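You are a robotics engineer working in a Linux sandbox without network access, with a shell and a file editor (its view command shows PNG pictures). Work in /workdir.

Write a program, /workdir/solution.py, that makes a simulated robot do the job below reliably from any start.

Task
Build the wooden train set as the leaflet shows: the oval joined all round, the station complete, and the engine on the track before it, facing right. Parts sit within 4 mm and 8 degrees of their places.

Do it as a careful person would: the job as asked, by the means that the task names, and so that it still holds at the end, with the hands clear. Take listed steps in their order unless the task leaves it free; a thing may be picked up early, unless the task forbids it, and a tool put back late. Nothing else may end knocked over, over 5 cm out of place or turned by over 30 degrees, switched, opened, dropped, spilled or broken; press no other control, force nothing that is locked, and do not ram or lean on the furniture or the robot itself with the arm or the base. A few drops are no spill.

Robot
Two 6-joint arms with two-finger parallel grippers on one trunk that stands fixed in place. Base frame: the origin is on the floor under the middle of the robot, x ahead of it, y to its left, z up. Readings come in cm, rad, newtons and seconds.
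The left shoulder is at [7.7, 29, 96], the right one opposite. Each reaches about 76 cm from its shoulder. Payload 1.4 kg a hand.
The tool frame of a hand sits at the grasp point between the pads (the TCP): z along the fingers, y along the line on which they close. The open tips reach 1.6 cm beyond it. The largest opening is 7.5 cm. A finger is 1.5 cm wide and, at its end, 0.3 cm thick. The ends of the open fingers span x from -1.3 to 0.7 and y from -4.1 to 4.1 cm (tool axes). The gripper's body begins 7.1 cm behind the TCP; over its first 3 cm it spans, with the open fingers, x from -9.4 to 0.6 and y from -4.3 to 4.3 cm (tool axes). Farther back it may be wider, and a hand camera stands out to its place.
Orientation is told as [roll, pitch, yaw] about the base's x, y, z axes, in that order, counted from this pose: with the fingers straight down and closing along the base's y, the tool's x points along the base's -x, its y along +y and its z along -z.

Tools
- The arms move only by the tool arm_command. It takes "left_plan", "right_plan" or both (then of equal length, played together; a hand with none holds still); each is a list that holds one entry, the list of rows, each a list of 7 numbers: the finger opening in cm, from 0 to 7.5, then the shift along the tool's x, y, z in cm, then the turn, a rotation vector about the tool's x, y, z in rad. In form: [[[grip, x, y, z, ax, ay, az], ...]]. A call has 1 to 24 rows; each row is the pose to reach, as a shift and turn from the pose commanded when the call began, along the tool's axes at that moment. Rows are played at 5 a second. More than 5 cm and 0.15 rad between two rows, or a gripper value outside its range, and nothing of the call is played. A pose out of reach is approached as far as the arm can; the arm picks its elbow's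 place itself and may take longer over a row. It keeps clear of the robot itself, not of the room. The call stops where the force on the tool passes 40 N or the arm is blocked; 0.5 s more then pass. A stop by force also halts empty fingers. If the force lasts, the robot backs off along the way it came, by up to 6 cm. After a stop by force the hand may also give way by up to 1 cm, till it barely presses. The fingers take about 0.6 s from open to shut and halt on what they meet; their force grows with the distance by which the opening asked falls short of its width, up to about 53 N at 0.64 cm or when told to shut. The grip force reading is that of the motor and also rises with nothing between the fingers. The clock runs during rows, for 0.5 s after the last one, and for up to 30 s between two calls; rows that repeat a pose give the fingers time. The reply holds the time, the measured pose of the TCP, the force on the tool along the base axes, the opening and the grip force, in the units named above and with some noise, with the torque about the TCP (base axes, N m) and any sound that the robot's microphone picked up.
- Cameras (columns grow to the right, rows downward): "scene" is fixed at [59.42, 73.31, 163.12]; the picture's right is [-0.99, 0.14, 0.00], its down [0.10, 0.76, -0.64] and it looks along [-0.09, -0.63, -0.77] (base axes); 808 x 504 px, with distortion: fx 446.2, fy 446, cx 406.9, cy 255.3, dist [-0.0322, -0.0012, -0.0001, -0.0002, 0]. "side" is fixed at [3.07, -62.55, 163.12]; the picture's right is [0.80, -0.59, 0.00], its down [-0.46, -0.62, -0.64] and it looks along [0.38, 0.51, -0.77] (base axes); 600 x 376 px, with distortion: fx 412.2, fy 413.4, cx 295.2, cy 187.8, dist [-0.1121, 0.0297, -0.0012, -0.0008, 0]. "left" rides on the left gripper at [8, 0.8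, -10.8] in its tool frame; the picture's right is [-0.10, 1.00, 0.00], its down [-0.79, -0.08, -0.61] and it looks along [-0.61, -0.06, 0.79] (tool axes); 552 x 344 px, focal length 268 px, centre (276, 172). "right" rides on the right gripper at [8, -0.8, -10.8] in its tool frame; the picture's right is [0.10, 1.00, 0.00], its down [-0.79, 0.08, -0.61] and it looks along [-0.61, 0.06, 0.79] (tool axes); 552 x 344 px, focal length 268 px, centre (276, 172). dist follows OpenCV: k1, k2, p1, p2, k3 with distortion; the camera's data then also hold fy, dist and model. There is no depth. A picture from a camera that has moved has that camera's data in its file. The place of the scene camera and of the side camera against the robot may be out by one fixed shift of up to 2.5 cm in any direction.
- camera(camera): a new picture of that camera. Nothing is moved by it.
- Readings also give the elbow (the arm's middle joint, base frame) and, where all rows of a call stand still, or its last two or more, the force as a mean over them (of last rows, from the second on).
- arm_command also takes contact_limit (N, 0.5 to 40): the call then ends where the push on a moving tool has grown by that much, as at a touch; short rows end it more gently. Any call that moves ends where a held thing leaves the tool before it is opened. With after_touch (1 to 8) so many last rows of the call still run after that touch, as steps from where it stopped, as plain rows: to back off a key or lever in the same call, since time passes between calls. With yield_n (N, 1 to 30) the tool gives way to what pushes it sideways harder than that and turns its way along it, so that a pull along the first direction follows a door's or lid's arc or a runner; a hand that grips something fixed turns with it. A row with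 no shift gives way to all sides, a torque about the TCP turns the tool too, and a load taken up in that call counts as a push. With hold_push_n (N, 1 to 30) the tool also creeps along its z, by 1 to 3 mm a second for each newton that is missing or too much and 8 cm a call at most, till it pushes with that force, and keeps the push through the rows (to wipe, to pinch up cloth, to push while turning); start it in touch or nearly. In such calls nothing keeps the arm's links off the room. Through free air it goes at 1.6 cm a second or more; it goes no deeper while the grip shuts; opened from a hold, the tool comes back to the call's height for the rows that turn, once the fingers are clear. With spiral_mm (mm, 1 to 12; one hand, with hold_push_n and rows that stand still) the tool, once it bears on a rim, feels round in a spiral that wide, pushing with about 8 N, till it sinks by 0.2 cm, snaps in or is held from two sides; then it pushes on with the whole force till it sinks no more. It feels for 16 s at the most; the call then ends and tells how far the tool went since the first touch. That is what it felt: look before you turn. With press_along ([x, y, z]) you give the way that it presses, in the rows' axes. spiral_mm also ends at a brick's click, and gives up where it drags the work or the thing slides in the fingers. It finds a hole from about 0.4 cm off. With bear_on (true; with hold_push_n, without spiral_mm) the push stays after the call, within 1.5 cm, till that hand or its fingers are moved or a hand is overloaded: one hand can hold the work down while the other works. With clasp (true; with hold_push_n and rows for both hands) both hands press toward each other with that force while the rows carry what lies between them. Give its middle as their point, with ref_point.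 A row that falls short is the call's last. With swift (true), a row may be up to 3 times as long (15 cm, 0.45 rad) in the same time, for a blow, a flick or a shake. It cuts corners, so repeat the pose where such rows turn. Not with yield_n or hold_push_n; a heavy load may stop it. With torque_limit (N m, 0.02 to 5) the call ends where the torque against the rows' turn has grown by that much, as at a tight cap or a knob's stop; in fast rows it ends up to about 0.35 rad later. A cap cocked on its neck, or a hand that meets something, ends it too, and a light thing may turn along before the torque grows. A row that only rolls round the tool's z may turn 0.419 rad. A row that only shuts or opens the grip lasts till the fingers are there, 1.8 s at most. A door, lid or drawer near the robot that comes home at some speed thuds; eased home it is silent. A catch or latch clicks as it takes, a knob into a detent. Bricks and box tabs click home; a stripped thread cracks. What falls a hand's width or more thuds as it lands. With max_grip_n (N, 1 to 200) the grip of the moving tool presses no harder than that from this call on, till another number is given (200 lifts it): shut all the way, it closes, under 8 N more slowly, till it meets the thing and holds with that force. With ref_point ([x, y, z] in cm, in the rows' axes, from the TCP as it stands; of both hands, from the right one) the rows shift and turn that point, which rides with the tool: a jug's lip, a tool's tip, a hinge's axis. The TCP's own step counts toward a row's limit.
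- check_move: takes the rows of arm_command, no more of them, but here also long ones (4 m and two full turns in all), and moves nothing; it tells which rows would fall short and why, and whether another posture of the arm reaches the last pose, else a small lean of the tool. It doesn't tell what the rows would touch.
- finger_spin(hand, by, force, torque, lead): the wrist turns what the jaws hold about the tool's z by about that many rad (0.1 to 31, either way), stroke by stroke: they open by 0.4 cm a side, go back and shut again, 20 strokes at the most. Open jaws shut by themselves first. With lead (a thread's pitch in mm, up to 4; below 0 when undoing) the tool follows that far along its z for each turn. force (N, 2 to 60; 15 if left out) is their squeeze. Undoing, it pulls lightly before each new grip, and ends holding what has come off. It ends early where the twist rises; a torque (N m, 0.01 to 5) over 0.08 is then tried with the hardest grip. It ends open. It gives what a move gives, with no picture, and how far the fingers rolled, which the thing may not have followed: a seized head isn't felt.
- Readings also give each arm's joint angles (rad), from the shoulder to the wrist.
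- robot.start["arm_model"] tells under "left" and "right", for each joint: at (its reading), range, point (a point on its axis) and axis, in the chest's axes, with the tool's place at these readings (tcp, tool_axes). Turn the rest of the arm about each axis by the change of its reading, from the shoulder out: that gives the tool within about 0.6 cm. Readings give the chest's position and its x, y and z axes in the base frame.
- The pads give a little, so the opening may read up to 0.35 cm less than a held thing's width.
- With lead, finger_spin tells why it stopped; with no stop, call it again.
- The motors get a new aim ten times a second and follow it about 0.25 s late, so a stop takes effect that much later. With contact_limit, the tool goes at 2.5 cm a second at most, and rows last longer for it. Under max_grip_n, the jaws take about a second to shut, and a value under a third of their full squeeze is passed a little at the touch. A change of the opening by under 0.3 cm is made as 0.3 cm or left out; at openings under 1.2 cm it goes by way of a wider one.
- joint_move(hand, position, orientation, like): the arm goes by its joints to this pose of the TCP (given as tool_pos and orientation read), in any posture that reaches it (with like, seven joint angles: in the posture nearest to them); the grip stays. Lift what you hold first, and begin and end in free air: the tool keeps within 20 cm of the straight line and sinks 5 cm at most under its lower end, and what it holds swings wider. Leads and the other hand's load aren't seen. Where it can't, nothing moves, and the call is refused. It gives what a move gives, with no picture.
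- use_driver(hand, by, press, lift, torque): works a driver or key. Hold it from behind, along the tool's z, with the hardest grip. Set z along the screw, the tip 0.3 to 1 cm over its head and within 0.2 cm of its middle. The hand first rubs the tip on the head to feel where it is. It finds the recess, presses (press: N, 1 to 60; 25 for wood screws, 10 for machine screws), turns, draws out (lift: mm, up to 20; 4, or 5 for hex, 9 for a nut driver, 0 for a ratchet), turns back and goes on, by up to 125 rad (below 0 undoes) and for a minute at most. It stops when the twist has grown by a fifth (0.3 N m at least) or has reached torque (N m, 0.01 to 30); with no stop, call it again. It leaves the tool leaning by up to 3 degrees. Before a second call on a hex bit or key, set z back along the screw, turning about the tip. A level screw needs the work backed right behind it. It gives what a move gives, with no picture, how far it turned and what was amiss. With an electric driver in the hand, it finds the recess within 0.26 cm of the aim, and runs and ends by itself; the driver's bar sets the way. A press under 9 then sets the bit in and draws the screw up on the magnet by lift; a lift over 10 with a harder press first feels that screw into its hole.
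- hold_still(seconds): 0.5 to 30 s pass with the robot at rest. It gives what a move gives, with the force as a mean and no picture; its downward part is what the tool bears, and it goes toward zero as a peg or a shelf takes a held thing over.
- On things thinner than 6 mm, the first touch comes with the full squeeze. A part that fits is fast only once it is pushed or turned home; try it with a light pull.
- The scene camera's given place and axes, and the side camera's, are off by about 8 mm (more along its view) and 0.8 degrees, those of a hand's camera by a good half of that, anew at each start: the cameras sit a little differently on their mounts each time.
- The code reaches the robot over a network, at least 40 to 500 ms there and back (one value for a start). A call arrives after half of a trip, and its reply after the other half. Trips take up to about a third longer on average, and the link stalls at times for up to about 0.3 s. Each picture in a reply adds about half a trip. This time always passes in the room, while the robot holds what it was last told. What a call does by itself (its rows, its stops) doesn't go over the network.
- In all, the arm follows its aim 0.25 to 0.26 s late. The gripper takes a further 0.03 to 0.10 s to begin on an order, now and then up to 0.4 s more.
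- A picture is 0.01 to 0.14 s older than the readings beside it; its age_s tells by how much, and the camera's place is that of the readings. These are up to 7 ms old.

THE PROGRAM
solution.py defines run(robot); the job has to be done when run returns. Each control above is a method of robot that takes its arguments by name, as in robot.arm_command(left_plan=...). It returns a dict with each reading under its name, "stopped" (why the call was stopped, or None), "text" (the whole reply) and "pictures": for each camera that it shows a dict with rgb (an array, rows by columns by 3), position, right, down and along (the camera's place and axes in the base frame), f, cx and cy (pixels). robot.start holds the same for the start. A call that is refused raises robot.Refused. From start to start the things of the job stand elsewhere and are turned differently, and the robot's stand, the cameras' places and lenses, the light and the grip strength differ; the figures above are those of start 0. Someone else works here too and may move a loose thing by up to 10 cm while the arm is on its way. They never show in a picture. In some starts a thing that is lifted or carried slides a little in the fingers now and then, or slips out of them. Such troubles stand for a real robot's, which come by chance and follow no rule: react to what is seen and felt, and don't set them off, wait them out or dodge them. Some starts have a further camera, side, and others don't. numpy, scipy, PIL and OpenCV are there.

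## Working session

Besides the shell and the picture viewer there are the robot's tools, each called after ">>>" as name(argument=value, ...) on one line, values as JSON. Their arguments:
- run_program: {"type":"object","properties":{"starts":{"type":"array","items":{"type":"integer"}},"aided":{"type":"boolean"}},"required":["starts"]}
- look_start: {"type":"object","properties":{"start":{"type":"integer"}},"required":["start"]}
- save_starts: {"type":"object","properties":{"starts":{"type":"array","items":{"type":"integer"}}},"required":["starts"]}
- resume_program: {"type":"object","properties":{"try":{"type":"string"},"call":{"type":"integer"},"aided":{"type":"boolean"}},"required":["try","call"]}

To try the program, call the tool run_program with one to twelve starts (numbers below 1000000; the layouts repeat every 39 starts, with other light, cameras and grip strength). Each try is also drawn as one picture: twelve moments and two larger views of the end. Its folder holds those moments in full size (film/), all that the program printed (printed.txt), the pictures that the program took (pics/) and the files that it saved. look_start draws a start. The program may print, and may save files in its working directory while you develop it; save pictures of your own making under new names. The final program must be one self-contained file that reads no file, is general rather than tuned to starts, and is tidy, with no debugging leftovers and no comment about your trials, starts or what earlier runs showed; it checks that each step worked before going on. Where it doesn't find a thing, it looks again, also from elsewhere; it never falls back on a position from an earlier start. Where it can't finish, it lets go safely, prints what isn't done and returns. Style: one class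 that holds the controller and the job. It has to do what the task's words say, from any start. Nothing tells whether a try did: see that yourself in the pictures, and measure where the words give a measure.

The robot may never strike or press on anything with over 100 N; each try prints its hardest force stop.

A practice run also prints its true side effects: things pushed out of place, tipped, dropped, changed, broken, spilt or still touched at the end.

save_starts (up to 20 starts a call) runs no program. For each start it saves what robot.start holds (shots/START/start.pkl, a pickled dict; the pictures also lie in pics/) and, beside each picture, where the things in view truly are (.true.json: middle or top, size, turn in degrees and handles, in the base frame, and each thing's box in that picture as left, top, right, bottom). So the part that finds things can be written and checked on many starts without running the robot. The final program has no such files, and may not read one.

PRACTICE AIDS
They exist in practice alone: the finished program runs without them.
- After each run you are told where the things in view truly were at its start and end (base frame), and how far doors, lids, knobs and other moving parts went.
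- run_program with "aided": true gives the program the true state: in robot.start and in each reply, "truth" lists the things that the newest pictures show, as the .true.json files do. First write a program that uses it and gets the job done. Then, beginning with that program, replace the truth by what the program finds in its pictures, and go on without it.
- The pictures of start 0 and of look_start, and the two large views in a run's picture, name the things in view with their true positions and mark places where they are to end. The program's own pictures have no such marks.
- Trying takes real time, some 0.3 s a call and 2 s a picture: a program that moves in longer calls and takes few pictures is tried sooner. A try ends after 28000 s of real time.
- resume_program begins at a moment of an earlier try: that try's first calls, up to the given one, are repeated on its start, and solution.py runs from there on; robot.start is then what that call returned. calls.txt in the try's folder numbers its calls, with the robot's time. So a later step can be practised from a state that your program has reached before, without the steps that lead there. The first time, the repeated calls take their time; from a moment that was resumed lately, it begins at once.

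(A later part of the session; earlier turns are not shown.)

```bash
cd /workdir && cat src/45_leaflet* src/50_class*
```

```text
# ------------------------------------------------------------------------------------ the leaflet

JOINT_SLACK, POST_TOP = 0.045, PLATFORM_TOP - HOLE_DEPTH + 6.0


def joined(kind, previous, pose):
    """The pose of a piece of track that goes straight on from the peg of another."""
    return pose @ track_end(previous, 1) @ shift(JOINT_SLACK) @ inverse(track_end(kind, -1))


def leaflet():
    """The steps in their order. Each has a kind of part, its pose in the station's frame, and the
    height over that pose at which it enters its seat."""
    steps = [("station", np.eye(4), 0.0)]
    for kind in ["curve"] * 4 + ["straight"] + ["curve"] * 4:
        steps.append((kind, joined(kind, *steps[-1][:2]), TRACK_TOP))
    steps.append(("engine", shift(z=TRACK_TOP - GROOVE), GROOVE))
    holes = (SIGNAL_HOLE,) + TREE_HOLES + POST_HOLES
    for kind, hole in zip(("signal", "tree", "tree", "post", "post"), holes):
        steps.append((kind, shift(*hole, PLATFORM_TOP - HOLE_DEPTH), HOLE_DEPTH))
    steps.append(("roof", shift(0, POST_HOLES[0][1], POST_TOP - ROOF_SOCKET), ROOF_SOCKET))
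    return [Record(index=index, kind=kind, shape=MODELS[kind], pose=pose, entry=entry,
                   track=kind in ("curve", "straight"))
            for index, (kind, pose, entry) in enumerate(steps)]


STEPS = leaflet()
OVAL = STEPS[:10]


def alike(shape, pose):
    """The poses in which a part looks the same as in a given one."""
    return pose @ turn(2, 2 * PI * np.arange(shape.folds) / shape.folds)


def joint_centre(kind, sign):
    """The middle of the peg (sign 1) or the socket (sign -1) of a piece of track."""
    return track_end(kind, sign) @ shift(JOINT_CENTRE)


def laid_on(anchors, targets):
    """The motion on the table that lays two points as well as it can on two others."""
    (x, y), (u, v) = (points[1, :2] - points[0, :2] for points in (anchors, targets))
    return (flat(*targets.mean(0)[:2], np.arctan2(v, u) - np.arctan2(y, x))
            @ shift(*-anchors.mean(0)[:2]))


def nearest_alike(shape, goal, pose):
    """Of the poses that look like a goal, the one that is turned most like a pose."""
    if shape.folds == ROUND:
        return shift(*goal[:3, 3]) @ turn(2, yaw_of(pose))
    goals = alike(shape, goal)
    return goals[abs(wrap(yaw_of(goals) - yaw_of(pose))).argmin()]


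def misfit(shape, pose, goal):
    """How far a part is from a goal: sideways, in height, in its turn and in its tilt."""
    goal = nearest_alike(shape, goal, pose)
    ends = np.outer((-1, 1), (0.3 * np.ptp(shape.points[:, 0]), 0, 0))
    gaps = carry(pose, ends) - carry(goal, ends)
    return Record(side=np.linalg.norm(gaps[:, :2], axis=1).max(), height=gaps[:, 2].max(),
                  middle=np.linalg.norm(gaps[:, :2].mean(0)),
                  yaw=abs(wrap(yaw_of(pose) - yaw_of(goal))),
                  tilt=np.arccos(min(pose[2, 2], 1.0)))

# ---------------------------------------------------------------------------------------- the job

PART_SLOTS = 26
HOVER, SAFE_LEVEL, STRAY, BLOCKED = 3.0, 8.5, 0.24, 8.0
STATES = 60 + 6 * PART_SLOTS
# How far a part may be from where it is expected, if need be: tilt, turn, slide and rise. Only a
# camera that is near can tell the last of these.
SLACKS, NEAR = np.array([(0, 0, 0, 0), (0, 0.1, 0.6, 0), (0.06, 0.1, 0.6, 0.4)]), 30.0
# Where each hand looks from, the first place also being where it waits: x, y, z, yaw and tilt.
LOOKOUTS = ((25, 41, 21, 0, 0), (29, 42, 17, 0.9, 0.1), (42, 34, 16, 0.2, 0.35),
            (40, 17, 16, -0.5, 0.25), (26, 15, 19, -1.2, -0.1), (24, 25, 19, 1.1, 0))


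class TrainBuilder:
    """The controller of both arms, its knowledge of the table, and the steps of the leaflet."""

    def __init__(self, robot):
        self.robot = robot
        self.parts = {}
        self.looks = 0
        self.hints = []
        self.glimpses = []
        self.top = self.walls = self.edge = self.site = None
        self.random = np.random.default_rng(0)
        self.occupants = [None] * len(STEPS)
        self.tallies = Counter()
        self.covariance = np.zeros((STATES, STATES))
        self.arms = []
        for index, (name, side) in enumerate(SIDES.items()):
            rows = np.arange(30 * index, 30 * index + 30)
            self.covariance[rows, rows] = ERROR_SIGMA ** 2
            self.arms.append(Record(name=name, side=side, rows=rows, errors=ERROR_MEAN.copy(),
                                    joints=np.zeros(6), aim=None, opening=FULL_OPENING, width=0.0,
                                    held=None, firm=0.0, mount=None, cloth=CLOTH_COLOUR, view=None,
                                    snags=[]))

    # ------------------------------------------------------------------------------- the filter

    @staticmethod
    def joint_errors(arm, joints):
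        sag = arm.errors[SAG] * joint_loads(arm.side, joints)
        return arm.errors[OFFSETS] + sag + arm.errors[PLAY]

    @staticmethod
    def base(arm):
        shoulder = shift(*SHOULDER * [1, arm.side, 1])
        return nudge(shoulder, arm.errors[BASE]) @ inverse(shoulder)

    def tool(self, arm, joints=None):
        """Where the tool of an arm truly is, now or at other joint readings."""
        joints = arm.joints if joints is None else joints
        return self.base(arm) @ tool_at(arm.side, joints + self.joint_errors(arm, joints))

    def camera(self, arm, joints=None):
        return self.tool(arm, joints) @ arm.mount @ nudge(np.eye(4), arm.errors[MOUNT])

    def joints_for(self, arm, tool):
        """The joint readings at which the tool is truly at a pose, or at each of many."""
        joints = solve_joints(arm.side, inverse(self.base(arm)) @ tool)
        return joints - self.joint_errors(arm, joints if joints.ndim == 1 else arm.joints)

    def tool_twists(self, arm, origin):
        """How each state of the filter moves a point that rides on the tool."""
        frames = links(arm.side, arm.joints + self.joint_errors(arm, arm.joints))
        joints = twists_about(*joint_axes(arm.side, frames), origin)
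        shoulder = shift(*SHOULDER * [1, arm.side, 1])
        twists = np.zeros((6, STATES))
        twists[:, arm.rows[:MOUNT.start]] = np.hstack(
            [joints, joints * joint_loads(arm.side, arm.joints), joints,
             frame_twists(shoulder, origin)])
        return twists

    def mount_twists(self, arm, origin):
        twists = np.zeros((6, STATES))
        twists[:, arm.rows[MOUNT]] = frame_twists(self.camera(arm), origin)
        return twists

    def sight_twists(self, arm, part):
        """How each state of the filter moves a part against the camera of an arm."""
        origin = part.pose[:3, 3]
        return np.eye(STATES)[part.rows] - self.tool_twists(arm, origin) - self.mount_twists(arm, origin)

    def spread(self, twists):
        return twists @ self.covariance @ twists.T

    def measure(self, twists, noise, information, pull):
        """Takes in a measurement of some twists, given as information and pull."""
        common = self.covariance @ twists.T
        gain = common @ np.linalg.inv(np.eye(len(pull)) + information @ (twists @ common + noise))
        self.covariance -= gain @ information @ common.T
        self.covariance = (self.covariance + self.covariance.T) / 2
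        change = gain @ pull
        for arm in self.arms:
            arm.errors += change[arm.rows]
        for part in self.parts.values():
            part.pose = nudge(part.pose, change[part.rows])

    def remap(self, rows, twists):
        """Replaces some states by a linear function of all."""
        self.covariance[rows] = twists @ self.covariance
        self.covariance[:, rows] = self.covariance @ twists.T

    def loosen(self, part, tilt=0.0, yaw=0.0, slide=0.0, rise=0.0):
        self.covariance[part.rows, part.rows] += np.square([tilt, tilt, yaw, slide, slide, rise])

    def sense(self, arm, reply):
        """Takes in an arm's readings; what the hand holds goes with it."""
        joints = np.delete(reply[arm.name + "_joint angles"], 2)
        arm.width = reply[arm.name + "_width"]
        part, before = arm.held, self.tool(arm)
        if part:
            own = np.eye(STATES)[part.rows]
            self.remap(part.rows, own - self.tool_twists(arm, part.pose[:3, 3]))
        play, kept = arm.rows[PLAY], np.where(abs(joints - arm.joints) < 0.0005, 0.8, 0.0)
        self.remap(play, kept[:, None] * np.eye(STATES)[play])
        self.covariance[play, play] += (1 - kept ** 2) * JOINT_PLAY ** 2
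        drift = arm.rows[OFFSETS]
        self.covariance[drift, drift] += OFFSET_DRIFT ** 2 * abs(joints - arm.joints).max()
        arm.errors[PLAY] *= kept
        arm.joints = joints
        if part:
            motion = self.tool(arm) @ inverse(before)
            part.pose = motion @ part.pose
            self.remap(part.rows, block_diag(motion[:3, :3], motion[:3, :3]) @ own
                       + self.tool_twists(arm, part.pose[:3, 3]))
            self.loosen(part, 0.003, 0.002, 0.01, 0.01)

    def add_part(self, kind, pose):
        free = [slot for slot in range(PART_SLOTS) if slot not in self.parts]
        slot = free[0] if free else min(self.parts, key=lambda key: self.parts[key].sightings)
        shape = MODELS[kind]
        part = Record(kind=kind, shape=shape, pose=pose, slot=slot, seen=-1, missed=-1, sightings=0,
                      rows=np.arange(60 + 6 * slot, 66 + 6 * slot), resting=False, doubts=0,
                      lamps=0.0)
        self.parts[slot] = part
        self.remap(part.rows, np.zeros((6, STATES)))
        return part

    def forget(self, part):
        if self.known(part):
            del self.parts[part.slot]

    def known(self, part):
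        return self.parts.get(part.slot) is part

    def holder(self, part):
        return next((arm for arm in self.arms if arm.held is part), None)

    def rest(self, part, gate=14.0):
        """Takes a part to stand on the table, if that agrees with what is known of it."""
        if self.standing(self.others(part))[cells(carry(part.pose, [part.shape.centre])[0])]:
            return
        upright = flat(*part.pose[:2, 3], yaw_of(part.pose))
        gap = twist_to(upright, part.pose)[[0, 1, 5]]
        twists = np.eye(STATES)[part.rows[[0, 1, 5]]]
        doubt = self.spread(twists) + variances(0.01, 0.01, 0.08)
        if gap @ np.linalg.solve(doubt, gap) < gate:
            information = np.linalg.inv(variances(0.002, 0.002, 0.01))
            self.measure(twists, 0, information, information @ gap)
            part.resting = True

    # ----------------------------------------------------------------------------------- seeing

    def view_of(self, arm, picture):
        """A hand camera's picture, balanced on the cloth and with the hand itself masked."""
        cloth = cloth_colour(picture["rgb"])
        arm.cloth = arm.cloth if cloth is None else cloth
        colour = cv2.GaussianBlur(picture["rgb"].astype(np.float32), (0, 0), 0.6)
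        colour *= CLOTH_COLOUR / arm.cloth
        view = Record(pose=self.camera(arm), focal=picture["f"], colour=colour,
                      centre=np.array([picture["cx"], picture["cy"]]) - 0.5,
                      labels=paint_labels(colour))
        hand = finger_solids(arm.width) + [palm_solid(arm.width)]
        view.hidden = grow(cover(view, hand, self.tool(arm)), 3)
        return view

    def find_mount(self, arm):
        """Finds where a hand's camera sits by the open fingers in its first picture."""
        start, picture = self.robot.start, self.robot.start["pictures"][arm.name]
        self.sense(arm, start)
        tool, camera = shift(*start[arm.name + "_tool_pos"]), shift(*picture["position"])
        tool[:3, :3] = Rotation.from_euler("xyz", start[arm.name + "_orientation"]).as_matrix()
        camera[:3, :3] = Rotation.from_matrix(
            np.c_[picture["right"], picture["down"], picture["along"]]).as_matrix()
        arm.mount = inverse(tool @ DOWN) @ camera
        view, tool = self.view_of(arm, picture), self.tool(arm)
        view.hidden[:] = np.arange(len(view.hidden))[:, None] > 1.25 * view.centre[1]
        fingers, twists = model(finger_solids(arm.width), BLACK), -self.mount_twists(arm, tool[:3, 3])
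        fit = fit_model(view, fingers, tool, self.spread(twists), reach=30)
        fit = fit_model(view, fingers, tool, self.spread(twists), start=fit.pose, reach=6)
        if fit.quality > 0.5:
            self.measure(twists, variances([0.004] * 3, [0.04] * 3), fit.information, fit.pull)

    def look(self, arm, widely=True):
        """Takes a picture with a hand's camera and brings the known parts up to date with it.
        Looking widely also takes in new ones."""
        picture = self.robot.camera(camera=arm.name)["pictures"][arm.name]
        arm.view = view = self.view_of(arm, picture)
        self.looks += 1
        eye = view.pose[:3, 3]
        for part in sorted(self.parts.values(), key=lambda part: (
                part.shape.edges is None, np.linalg.norm(part.pose[:3, 3] - eye))):
            self.track(arm, view, part)
        if self.site is not None and not arm.held:
            self.find_seated(arm, view)
        if widely or self.missing():
            self.detect(arm, view)
        if self.site is not None:
            self.take_stock()
        return view

    def screens(self, view, shape, pose, part=None):
        """The other parts that may hide some of a shape in a picture."""
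        pixels = project(view, carry(pose, shape.points))
        return [(other.shape.solids, other.pose) for other in self.parts.values()
                if other is not part and depth(view, other.pose[:3, 3]) > 3
                and (other.missed < self.looks or self.holder(other))
                and overlap_in_picture(pixels, project(view, carry(other.pose, other.shape.points)))]

    def track(self, arm, view, part):
        """Fits a known part in a picture; it is forgotten if it is plainly gone."""
        view.pose = self.camera(arm)
        shape, held = part.shape, self.holder(part)
        centre = carry(part.pose, [shape.centre])[0]
        distance, ray = depth(view, centre), centre - view.pose[:3, 3]
        steepness = 1 if shape.edges is None or held else -ray[2] / np.linalg.norm(ray)
        if (distance < 4 or np.linalg.norm(ray) > SIGHT or steepness < min(0.3, distance / 70)
                or abs(project(view, centre) / view.centre - 1).max() > 1.6):
            return
        others = self.screens(view, shape, part.pose, part)
        sight = in_sight(view, model_edges(view, shape, part.pose)[0], others).mean()
        if sight < (0.45 if distance > 25 else 0.25 if shape.edges is None else 0.15):
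            return
        seated = any(part is other for other in self.occupants)
        slacks = SLACKS[:1 if sight < 0.35 else 3 if distance < NEAR and steepness > 0.45 else 2]
        if len(slacks) == 3 and not (part.resting or held or seated):
            self.loosen(part, 0.03, 0, 0, 0.1)
        twists, scale = self.sight_twists(arm, part), view.focal / distance
        blur = (1 if shape.edges is not None else 2) / scale
        noise = block_diag(0.1 * blur ** 2 * np.eye(3) / 20,
                           0.08 * blur ** 2 * np.eye(3) + 0.003 ** 2 * np.outer(ray, ray))
        least = 0.5 if held or part.kind == "station" else 0.6 if shape.edges is None else 0.7
        fit, overlap = refit(view, shape, part.pose, self.spread(twists) + noise, others, slacks, least)
        if fit:
            self.loosen(part, *fit.slack)
            part.resting &= not fit.slack[0]
            self.measure(twists, noise, fit.information, fit.pull)
            part.seen, part.quality = self.looks, fit.quality
            part.sightings += 1
            if not part.resting and not held:
                self.rest(part)
            if part.kind == "signal" and not held:
                self.find_lamps(view, part, fit.pose, others)
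        else:
            part.missed = self.looks
            if sight > 0.6 and steepness > 0.3 and overlap < (0.08 if seated else 0.35) and not held:
                self.forget(part)

    def find_lamps(self, view, signal, pose, others):
        """Weighs up which two faces of the signal bear the lamps, and turns its model to suit."""
        faces = pose @ turn(2, np.arange(4) * PI / 2)
        lamps = carry(faces, [RED_LAMP])[:, 0]
        toward = view.pose[:3, 3] - lamps
        distances = np.linalg.norm(toward, axis=1)
        facing = -(faces[:, :3, 1] * toward).sum(1) / distances
        red = lookup(view.colour @ PAINT_MIX[RED], project(view, lamps), 0) > 35
        clear = in_sight(view, lamps, others) & (facing > 0.3)
        signal.lamps += (clear * np.where(red, 2, -1) * facing * 20 / distances) @ [1, -1, 1, -1]
        if signal.lamps < 0:
            signal.pose = signal.pose @ turn(2, -np.copysign(PI / 2, signal.pose[0, 0]))
            signal.lamps *= -1

    def find_seated(self, arm, view):
        """Looks in the seats of finished steps for parts that have been lost from sight."""
        for step, part in zip(STEPS, self.occupants):
            pose = self.site @ step.pose
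            if (self.tallies["done", step.index] and (not part or part.missed == self.looks)
                    and 4 < depth(view, pose[:3, 3]) < NEAR + 10):
                others = [screen for screen in self.screens(view, step.shape, pose)
                          if screen[0] is not step.shape.solids
                          or np.linalg.norm(screen[1][:3, 3] - pose[:3, 3]) > 3.5]
                fit = refit(view, step.shape, pose, SEAT_SPREAD, others, SLACKS[:1], 0.75)[0]
                if fit and fit.sight > 0.5:
                    self.enrol(arm, view, step.kind, fit.pose)

    def detect(self, arm, view):
        """Adds the parts that a picture shows on the cloth and that are not yet known."""
        view.pose = self.camera(arm)
        unknown = view.hidden.copy()
        for part in self.parts.values():
            if (part.missed < self.looks or self.holder(part)) and depth(view, part.pose[:3, 3]) > 3:
                unknown |= grow(cover(view, part.shape.solids, part.pose), 2)
        for key in (BLUE, WOOD, RED, YELLOW, LEAF, WHITE):
            mask = ((view.labels == key) & ~unknown).astype(np.uint8)
            mask = cv2.morphologyEx(mask, cv2.MORPH_OPEN, np.ones((2, 2), np.uint8), anchor=(0, 0))
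            if key == WHITE:
                mask = cv2.morphologyEx(mask, cv2.MORPH_TOPHAT, np.ones((27, 27), np.uint8))
            for blob in blobs(mask, view.labels == CLOTH, unknown):
                part = self.identify(arm, view, (view.labels == key) & ~unknown, key, blob)
                if part:
                    view.pose = self.camera(arm)
                    unknown |= grow(cover(view, part.shape.solids, part.pose), 2)
                else:
                    place = at_height(view, blob.centre, 1.5)
                    if blob.area * (depth(view, place) / view.focal) ** 2 > 2:
                        self.hints.append(place)

    def identify(self, arm, view, mask, key, blob):
        """Tries each kind of part of a paint, turned all ways, on a patch of that paint."""
        best = Record(merit=0.0)
        for kind, shape in MODELS.items():
            for pose in guess_poses(view, shape, mask, blob) if shape.key == key else ():
                fit, others = Record(pose=pose), self.screens(view, shape, pose)
                for reach in (8, 5, 3):
                    fit = fit and fit_model(view, shape, pose, GUESS_SPREAD, others, fit.pose, reach)
                if fit and fit.quality > 0.7 and (
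                        fit.sight > 0.55 and fit.matches > 25 or kind == "station" and fit.matches > 120):
                    overlap = match_template(view, shape, fit.pose, mask, 0)[0]
                    if overlap > 0.5 and fit.quality + overlap > best.merit:
                        best = Record(merit=fit.quality + overlap, pose=fit.pose, kind=kind)
        return self.enrol(arm, view, best.kind, best.pose) if best.merit else None

    def enrol(self, arm, view, kind, pose):
        """Takes in a part that a picture shows, in place of older notions of what is there."""
        for other in list(self.parts.values()):
            if np.linalg.norm(other.pose[:3, 3] - pose[:3, 3]) < 3.5:
                kinds, same = (kind, other.kind), other.shape.key == MODELS[kind].key
                if (kinds == ("straight", "station") or same and self.holder(other)
                        or kind == other.kind and other.seen == self.looks
                        and np.linalg.norm(other.pose[:3, 3] - pose[:3, 3]) < 1.2):
                    return None
                if kinds == ("station", "straight") or same and other.seen < self.looks:
                    self.forget(other)
        part, (x, y) = self.add_part(kind, pose), pose[:2, 3]
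        if part.shape.folds == ROUND:
            part.pose = pose @ turn(2, np.arctan2(y - np.sign(y) * SHOULDER[1], x - SHOULDER[0])
                                    - yaw_of(pose))
        elif kind == "signal":
            part.pose = pose @ turn(2, wrap(yaw_of(pose), PI / 2) - PI / 2 - yaw_of(pose))
        self.remap(part.rows, self.tool_twists(arm, pose[:3, 3]))
        self.loosen(part, 0.05, 0.1, 0.5, 0.5)
        if depth(view, pose[:3, 3]) > NEAR:
            self.rest(part, np.inf)
        self.track(arm, view, part)
        if part.seen < self.looks:
            self.forget(part)
            return None
        return part

    # ----------------------------------------------------------------------------------- moving

    def play(self, arm, aims, pace=1.0):
        """Commands an arm through some joint angles, in rows as long as they may be."""
        rows = [arm.aim]
        for aim in aims:
            tools = tool_at(arm.side, np.linspace(rows[-1], aim, 11))
            steps = inverse(tools[:-1]) @ tools[1:]
            length = max(np.linalg.norm(steps[:, :3, 3], axis=1).max() / 4.5,
                         Rotation.from_matrix(steps[:, :3, :3]).magnitude().max() / 0.135)
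            rows += list(np.linspace(rows[-1], aim, int(10 * length / pace) + 2)[1:])
        for first in range(1, len(rows), 20):
            batch = np.array(rows[first:first + 20])
            steps = inverse(tool_at(arm.side, arm.aim)) @ tool_at(arm.side, batch)
            plan = np.c_[np.full(len(batch), arm.opening), steps[:, :3, 3],
                         Rotation.from_matrix(steps[:, :3, :3]).as_rotvec()]
            reply = self.robot.arm_command(**{arm.name + "_plan": [plan.tolist()]})
            self.sense(arm, reply)
            arm.aim = batch[-1]
            if reply["stopped"] or abs(arm.aim - arm.joints).max() > 0.15:
                arm.aim = arm.joints
                raise RuntimeError(f"the {arm.name} arm was stopped: {reply['stopped']}")

    def follow(self, arm, path, pace=1.0):
        """Moves an arm through joint readings; the commands lead them by the joints' friction."""
        changes = np.diff([arm.joints] + list(path), axis=0)
        aims = list(path + DEAD_BAND * np.tanh(changes / 0.0035))
        self.play(arm, aims + aims[-1:] * (3 if aims[-1][2] < BENT_ELBOW else 0), pace)

    def jump(self, arm, joints):
        """Sends an arm through free air to joint angles, after which its command is known."""
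        tool = tool_at(arm.side, joints)
        self.sense(arm, self.robot.joint_move(
            hand=arm.name, position=(tool[:3, 3] + [0, 0, TABLE_HEIGHT]).tolist(),
            orientation=Rotation.from_matrix((tool @ DOWN)[:3, :3]).as_euler("xyz").tolist(),
            like=np.insert(joints, 2, 0).tolist()))
        arm.aim = joints

    def grip(self, arm, opening):
        arm.opening = opening
        self.play(arm, [arm.aim] * 2)

    @staticmethod
    def lookout(arm, index):
        x, y, z, yaw, tilt = LOOKOUTS[index]
        tool = shift(x, arm.side * y, z) @ turn(2, arm.side * yaw) @ turn(1, -tilt) @ DOWN
        return solve_joints(arm.side, tool)

    def survey(self):
        for arm in self.arms:
            self.find_mount(arm)
            self.jump(arm, self.lookout(arm, 0))
        for arm in self.arms:
            self.grip(arm, 0.0)
            for index in (5, 4, 3, 2, 1, 0):
                self.follow(arm, [self.lookout(arm, index)])
                self.glimpse(arm)

    def glimpse(self, arm):
        """Looks, and keeps the cloth in the picture for the chart of the table."""
        view = self.look(arm)
        self.glimpses.append(Record(arm=arm, joints=arm.joints, focal=view.focal, centre=view.centre,
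                                    cloth=~grow((view.labels != CLOTH) | view.hidden, 1)))

    def chart_table(self):
        """Charts the open table top, the frame of its near edge, and what stands round it."""
        cloth = relief((part.shape, part.pose) for part in self.parts.values()) > 0
        for glimpse in self.glimpses:
            glimpse.pose = self.camera(glimpse.arm, glimpse.joints)
            cloth |= seen_from_above(glimpse, glimpse.cloth)
        cloth = grow(~grow(~cloth, 3), 3)
        self.top = ~grow(~grow(cloth, 24), 24)
        places = np.stack(np.indices(GRID), -1) * CELL + CORNER
        yaws = np.radians(np.arange(-35, 35, 0.5))
        frames = turn(2, yaws)[:, :2, :2]
        bounds = np.percentile(places[::4, ::4][self.top[::4, ::4]] @ frames, (1, 99), axis=1)
        best = ((bounds[1] - bounds[0]) @ [1, 0.5]).argmin()
        ahead, aside = np.moveaxis(places @ frames[best], -1, 0)
        near, right, left = bounds[0, best, 0], bounds[0, best, 1], bounds[1, best, 1]
        self.edge = flat(near / np.cos(yaws[best]), 0, yaws[best])
        walls = ~self.top & (ahead > near + 25) & (aside > right + 3) & (aside < left - 3)
        self.walls = np.float32(40) * (walls | (aside < right - 7))
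```

```bash
cd /workdir && sed -n 1,330p src/60_work*
```

```text
    def inspect(self, point, facing=(0, 0, 1)):
        """Has the better placed free hand look at a point that faces some way. It does so from a
        new side each time."""
        best = Record(cost=np.inf)
        for arm in [arm for arm in self.arms if not arm.held]:
            x, y, z, yaw, tilt = self.random.uniform((-32, -28, 12, -1.7, -0.2),
                                                     (12, 28, 20, 1.7, 0.7), (1500, 5)).T
            x, y = x + point[0], y + point[1]
            tools = (shift(x, y, z) @ turn(2, yaw + np.arctan2(y - arm.side * SHOULDER[1], x))
                     @ turn(1, -tilt) @ DOWN)
            cameras = tools @ inverse(self.tool(arm)) @ self.camera(arm)
            local = carry(inverse(cameras), [point])[:, 0]
            pixels = arm.view.focal * local[:, :2] / np.maximum(local[:, 2:], 1) + arm.view.centre
            hidden = grow(np.pad(arm.view.hidden[1:-1, 1:-1], 1, constant_values=True), 45)
            costs = (2 * np.linalg.norm(local, axis=1) - (cameras[:, :3, 3] - point) @ facing
                     + 0.3 * np.maximum(0, -arm.side * y))
            joints = self.joints_for(arm, tools)
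            able = ((joint_room(joints) > 0.15) & (body_room(arm.side, joints) > 2.4)
                    & ~lookup(hidden, pixels, True))
            able[able] = clearance(widen(self.walls, 3), tools[able], hand_points(arm.width)) > 0
            costs[~able] = np.inf
            if costs.min() < best.cost:
                best = Record(cost=costs.min(), arm=arm, tool=tools[costs.argmin()])
        if best.cost < np.inf:
            self.travel(best.arm, best.tool)
            self.look(best.arm)

    def find_front(self, signal):
        """Looks at the signal from the side till it is plain which faces bear the lamps."""
        for face in range(4):
            if signal.lamps < 0.6 and self.known(signal):
                normal = -(signal.pose @ turn(2, face * PI / 2))[:3, 1]
                self.inspect(carry(signal.pose, [RED_LAMP])[0], 1.6 * normal)
                self.say("lamps", signal.lamps)  # dev

    def missing(self):
        kinds = [part.kind for part in self.parts.values()]
        return [kind for kind, shape in MODELS.items() if kinds.count(kind) < shape.count]

    def search(self):
        """Looks for missing parts: first where something showed, then all over the table."""
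        top = ~grow(~self.top, 10)
        grid = [np.array([x, y, 0.0]) for x in (28, 48, 66) for y in range(-54, 55, 18)]
        visited = []
        while self.missing():
            explained = widen(self.standing(), 2) > 0
            hints = [hint for hint in self.hints[::-1] if not explained[cells(hint)]]
            points = [point for point in hints + grid if top[cells(point)]
                      and all(np.linalg.norm(point - other) > 7 for other in visited)]
            if not points:
                break
            visited.append(points[0])
            self.say("search", self.missing(), points[0])  # dev
            self.inspect(points[0])
        self.hints.clear()

    # ------------------------------------------------------------------------- room to move in

    def standing(self, parts=None):
        """A chart of the heights of some parts, or of all that are not in a hand."""
        if parts is None:
            parts = [part for part in self.parts.values() if not self.holder(part)]
        return relief((part.shape, part.pose) for part in parts)

    def others(self, part):
        return [other for other in self.parts.values() if other is not part]

    def obstacles(self, part):
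        """Charts of what to keep off when moving a part, each with the price of not doing so."""
        loose = {other.slot for other in self.loose()}
        movable = self.standing([other for other in self.others(part) if other.slot in loose])
        fixed = self.standing([other for other in self.others(part) if other.slot not in loose])
        fixed = np.maximum(fixed, widen(self.walls, 0.5))
        everything = np.maximum(fixed, movable)
        return [(widen(fixed, 0.25), np.inf), (widen(movable, 0.5), BLOCKED),
                (widen(everything, 0.75), 1.0), (widen(everything, 1.5), 0.4)]

    def tool_costs(self, arm, tools, opening, obstacles, costs):
        """Adds to costs how awkward it is for a hand to come down to each of some poses."""
        costs = costs + np.zeros(tools.shape[:-2])
        for height in (0, HOVER):
            able = np.isfinite(costs)
            joints = self.joints_for(arm, shift(z=height) @ tools[able])
            snags = sum(abs(joints - snag).max(1) < 0.25 for snag in arm.snags)
            costs[able] += awkwardness(arm.side, joints) + 0.8 * snags
        able = np.isfinite(costs)
        points = carry(tools[able], hand_points(opening))
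        under = cells(points)
        for chart, price in obstacles:
            costs[able] += np.where((points[..., 2] < chart[under]).any(-1), price, 0)
        return costs

    def seating_costs(self, arm, shape, poses, obstacles, costs=0.0):
        """The same for each seat of a part and each plain grip. The camera should look well down."""
        plain = shape.grasps[0]
        tools = poses[:, None] @ plain.grips
        costs = costs + 8 * np.maximum(np.arccos(-tools[..., 2, 2].clip(-1, 1)) - 0.4, 0)
        return self.tool_costs(arm, tools, plain.opening, obstacles, costs)

    def pick_costs(self, arm, part, way, obstacles):
        """The cost of each grip of a grasp, on a part where it lies."""
        poses, costs = part.pose @ way.swings, way.costs
        if way.skew:
            costs = costs + sum(np.where(clearance(chart, poses, part.shape.sole) < -0.1, price, 0)
                                for chart, price in obstacles)
            obstacles = obstacles + [(widen(self.standing([part]), 0.25), np.inf)]
        return self.tool_costs(arm, poses @ way.grips, way.opening, obstacles, costs)

    def plan(self, part, goals, obstacles, extra=None):
        """The easiest way to take a part straight to its seat or, given an extra cost for each,
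        to one of some spots."""
        shape, best, holder = part.shape, Record(cost=np.inf, part=part), self.holder(part)
        ways = shape.grasps[:1] if extra is None or holder else shape.grasps
        for way, arm in product(ways, [holder] if holder else self.arms):
            if holder:
                grips, costs = (inverse(part.pose) @ self.tool(arm))[None], np.zeros(1)
            else:
                grips, costs = way.grips, self.pick_costs(arm, part, way, obstacles)
            if extra is None and not holder:
                costs = self.seating_costs(arm, shape, goals, obstacles, costs)
            else:
                costs = costs + (0 if extra is None else extra[:, None])
                costs = self.tool_costs(arm, goals[:, None] @ grips, way.width + 1.4, obstacles,
                                        np.where(costs < best.cost, costs, np.inf))
            goal, grip = np.unravel_index(costs.argmin(), costs.shape)
            if costs[goal, grip] < best.cost:
                best = Record(cost=costs[goal, grip], part=part, arm=arm, goal=goals[goal], way=way,
                              grip=grips[grip], swing=way.swings[grip])
        return best

    def plan_stopover(self, part, goals, obstacles, aside):
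        """The best way to a free spot from which a part can go on to one of some poses. A part
        that is put aside stays clear of the oval."""
        shape, plain = part.shape, part.shape.grasps[0]
        x, y, yaw = self.random.uniform((20, -55, -PI), (66, 55, PI), (4000, 3)).T
        near = carry(part.pose, [shape.centre])[0, :2, None]
        x[:48], y[:48] = near
        x[48:200], y[48:200] = near + self.random.normal(0, 6, (2, 152))
        spots = flat(x, y, yaw) @ shift(*-shape.centre[:2])
        taken = np.max([widen(self.standing(self.others(part)), 2.25), widen(self.walls, 6),
                        grow(~self.top, 10)], axis=0)
        oval = widen(relief((step.shape, self.site @ step.pose) for step in OVAL), 3.5)
        spots = spots[clearance(taken, spots, shape.sole) >= 0][:400]
        inside = clearance(oval, spots, shape.sole) < 0
        onward = np.full(len(spots), 12.0)
        for arm in self.arms:
            costs = self.seating_costs(arm, shape, goals, obstacles, plain.costs).min(0)
            easy = np.argsort(costs)[:24]
            costs = self.tool_costs(arm, spots[:, None] @ plain.grips[easy], plain.opening,
                                    obstacles, costs[easy])
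            onward = np.minimum(onward, costs.min(1))
        ways = np.linalg.norm(spots[:, :3, 3] - part.pose[:3, 3], axis=1)
        extra = onward + np.where(inside, np.inf if aside else 0.3, 0) + 0.02 * ways
        return self.plan(part, spots, obstacles, extra) if len(spots) else Record(cost=np.inf)

    def blocker(self, plan):
        """Another loose part that is in the way of a plan, if there is one."""
        part, way, swung = plan.part, plan.way, plan.part.pose @ plan.swing
        points = [carry(plan.goal @ plan.grip, hand_points(way.width + 1.4))]
        if not plan.arm.held:
            points.append(carry(swung @ plan.grip, hand_points(way.opening)))
        if way.skew:
            points.append(carry(swung, part.shape.sole) + [0, 0, 0.1])
        return next((other for other in self.loose() if other is not part and clearance(
            widen(self.standing([other]), 0.5), np.eye(4), np.vstack(points)) < 0), None)

    def squatters(self, shape, poses, margin):
        """The loose parts that lie within a margin of where a shape is to go."""
        room = widen(relief((shape, pose) for pose in poses), margin) > 0
        return [part for part in self.loose()
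                if not self.holder(part) and (room & (self.standing([part]) > 0)).any()]

    def reachable(self, arm, tools):
        """Joint readings for poses of the tool, or as near to them as the arm gets."""
        return np.clip(self.joints_for(arm, tools), JOINT_LOW + 0.02, JOINT_HIGH - 0.02)

    def straight_path(self, arm, start, goal):
        twist = twist_to(goal, start)
        count = int(max(np.linalg.norm(twist[3:]) / 2.5, np.linalg.norm(twist[:3]) / 0.12)) + 1
        return list(self.reachable(arm, np.array(
            [nudge(start, share * twist) for share in np.arange(1, count + 1) / count])))

    def glide(self, arm, tool, pace=1.0):
        self.follow(arm, self.straight_path(arm, self.tool(arm), tool), pace)

    def travel(self, arm, goal):
        """Takes a hand up, over whatever is in the way and down to a pose. A load stays low."""
        if not np.allclose(goal, self.tool(arm, self.lookout(arm, 0))):
            self.park(self.arms[arm is self.arms[0]])
        start, points = self.tool(arm), hand_points(arm.width)
        if arm.held:
            points = np.vstack([points, carry(inverse(start) @ arm.held.pose, arm.held.shape.sole)])
        chart = widen(np.maximum(self.standing() + 1.5, self.walls), 2.0)
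        best = Record(cost=np.inf)
        for level, inward in product((3.5, 5.5, 9, 11.5, 15)[0 if arm.held else 2:], (0, 7, 14)):
            ends = [shift(z=max(0, level - carry(tool, points)[:, 2].min())) @ tool
                    for tool in (start, goal)]
            pulls = [SHOULDER[:2] * [1, arm.side] - tool[:2, 3] for tool in ends]
            near = [shift(*pull * np.clip(np.linalg.norm(pull) - 28, 0, inward) / np.linalg.norm(pull))
                    @ tool for pull, tool in zip(pulls, ends)]
            way = self.reachable(arm, np.array([ends[0], *near, ends[1]]))
            joints = np.vstack([np.linspace(way[i], way[i + 1], count)
                                for i, count in enumerate((5, 30, 5))])
            tools = self.base(arm) @ tool_at(arm.side, joints + self.joint_errors(arm, arm.joints))
            hits = (clearance(chart, tools, points) < 0) | (body_room(arm.side, joints) < 0.6)
            cost = hits.sum() + 0.02 * (level + inward)
            if cost < best.cost:
                best = Record(cost=cost, ends=ends, way=list(way[1:] if inward else way[3:]))
        self.say("travel hits", best.cost) if best.cost > 1 else None  # dev
        self.follow(arm, self.straight_path(arm, start, best.ends[0]) + best.way
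                    + self.straight_path(arm, best.ends[1], goal))

    def park(self, arm):
        home = self.lookout(arm, 0)
        if abs(arm.joints - home).max() > 0.1:
            self.travel(arm, self.tool(arm, home))

    # ------------------------------------------------------------------------ taking and setting

    def sight(self, arm, part, widely=False):
        """Looks, and fails unless the picture shows a part."""
        self.look(arm, widely)
        if part.seen < self.looks:
            if not arm.held:
                self.forget(part)
            raise RuntimeError(f"the {part.kind} is not where it was expected")

    def confirm(self, part, planned):
        """Fails if a part has turned out to be far from the pose that a plan was made for."""
        change = twist_to(part.pose, planned)
        if not self.known(part) or np.linalg.norm(change[3:]) > 2 or np.linalg.norm(change[:3]) > 0.3:
            raise RuntimeError(f"the {part.kind} is not where it was expected")

    def holding_at(self, arm, pose):
        """The pose of the tool that brings the part it holds to a pose."""
        return pose @ inverse(arm.held.pose) @ self.tool(arm)

    def pick(self, plan):
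        """Closes the fingers on the part of a plan, looking on the way down."""
        arm, part, shape, planned = plan.arm, plan.part, plan.part.shape, plan.part.pose.copy()
        grip, arm.opening = plan.swing @ plan.grip, plan.way.opening
        top = carry(part.pose, shape.points)[:, 2].max()
        tips = carry(part.pose @ grip, [[0, 0, TIP]])[0, 2]
        self.travel(arm, shift(z=max(SAFE_LEVEL, top + 2.5) - tips) @ part.pose @ grip)
        self.look(arm)
        self.confirm(part, planned)
        self.glide(arm, shift(z=top + 0.8 - tips) @ part.pose @ grip)
        self.sight(arm, part)
        self.confirm(part, planned)
        for height in (top + 0.3 - tips, 0.0):
            goal = shift(z=height) @ part.pose @ grip
            for _ in range(3):
                if np.linalg.norm(twist_to(goal, self.tool(arm))[3:]) > 0.17:
                    self.glide(arm, goal)
            off = twist_to(goal, self.tool(arm))
            if abs(off[3:] @ goal[:3, 1]) > 0.35 or np.linalg.norm(off[3:]) > 0.8:
                raise RuntimeError(f"the fingers do not get round the {part.kind}")
        self.note("grip", arm, part, self.tool(arm) @ inverse(grip))  # dev
        self.grip(arm, 0.0)
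        if abs(arm.width - plan.way.width + 0.1) > 0.5:
            raise RuntimeError(f"the fingers did not close on the {part.kind} as they should")
        part.pose = part.pose @ plan.swing
        self.loosen(part, slide=abs(plan.way.skew))
        self.clamp(arm, part, plan.grip)

    def clamp(self, arm, part, grip):
        """Takes in that the fingers have centred a part and turned it square to them."""
        tool = self.tool(arm)
        self.loosen(part, 0.02, 0.1, 0.2, 0.02)
        select = block_diag(tool[:3, [0, 2]].T, tool[:3, 1])
        own = frame_twists(shift(*part.pose[:3, 3]), tool[:3, 3]) @ np.eye(STATES)[part.rows]
        gap = select @ twist_to(tool, part.pose @ grip)
        information = np.linalg.inv(variances(0.015, 0.025, 0.06))
        self.measure(select @ (own - self.tool_twists(arm, tool[:3, 3])), 0, information,
                     information @ gap)
        arm.held, arm.firm, part.resting = part, arm.width, False

    def take(self, plan):
        """Gets the part of a plan into the hand and clear of the table."""
        if not plan.arm.held:
            self.pick(plan)
            self.glide(plan.arm, shift(z=HOVER) @ self.tool(plan.arm), 0.4)
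            self.sight(plan.arm, plan.part)
            self.note("lifted", plan.arm, plan.part, self.tool(plan.arm) @ inverse(plan.grip))  # dev

    def release(self, arm, height):
        """Lets the held part sink to a height: opens the fingers a little and takes them up."""
        part, arm.held = arm.held, None
        self.grip(arm, min(arm.width + 1.1, FULL_OPENING))
        top = carry(part.pose, part.shape.points)[:, 2].max()
        tips = carry(self.tool(arm), [[0, 0, TIP]])[0, 2]
        part.pose = shift(z=height - part.pose[2, 3]) @ part.pose
        self.loosen(part, 0.02, 0.02, 0.08, 0.15)
        self.jostle(part)
        self.glide(arm, shift(z=top + 1.5 - tips) @ self.tool(arm), 0.4)
        self.look(arm)

    def jostle(self, part):
        """Allows for a part having pushed its neighbours a little."""
        for other in self.others(part):
            if np.linalg.norm(other.pose[:3, 3] - part.pose[:3, 3]) < 20:
                self.loosen(other, 0, 0.003 if other.kind == "station" else 0.006, 0.04)

    def set_down(self, plan):
        """Carries out a plan that ends with its part standing on the table."""
        arm, part = plan.arm, plan.part
        self.take(plan)
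        self.travel(arm, self.holding_at(arm, shift(z=2.0) @ plan.goal))
        self.look(arm)
        if self.squatters(part.shape, [plan.goal], 0.5):
            raise RuntimeError(f"the spot for the {part.kind} is taken")
        for _ in range(3):
            self.glide(arm, self.holding_at(arm, shift(z=-0.05) @ plan.goal), 0.3)
            if carry(part.pose, part.shape.sole)[:, 2].min() < 0.1:
                break
        self.note("down", arm, part, plan.goal)  # dev
        self.release(arm, 0.0)

    def insert(self, arm, step):
        """Steers the held part into the mouth of its seat. Where it lands on the rim, it is lifted
        again and set on anew."""
        part, lead = arm.held, np.zeros(2)

        def seat():
            return nearest_alike(part.shape, self.seat(step), part.pose)

        def over(height):
            return self.holding_at(arm, shift(*lead, max(step.entry + height, -0.15)) @ seat())
```

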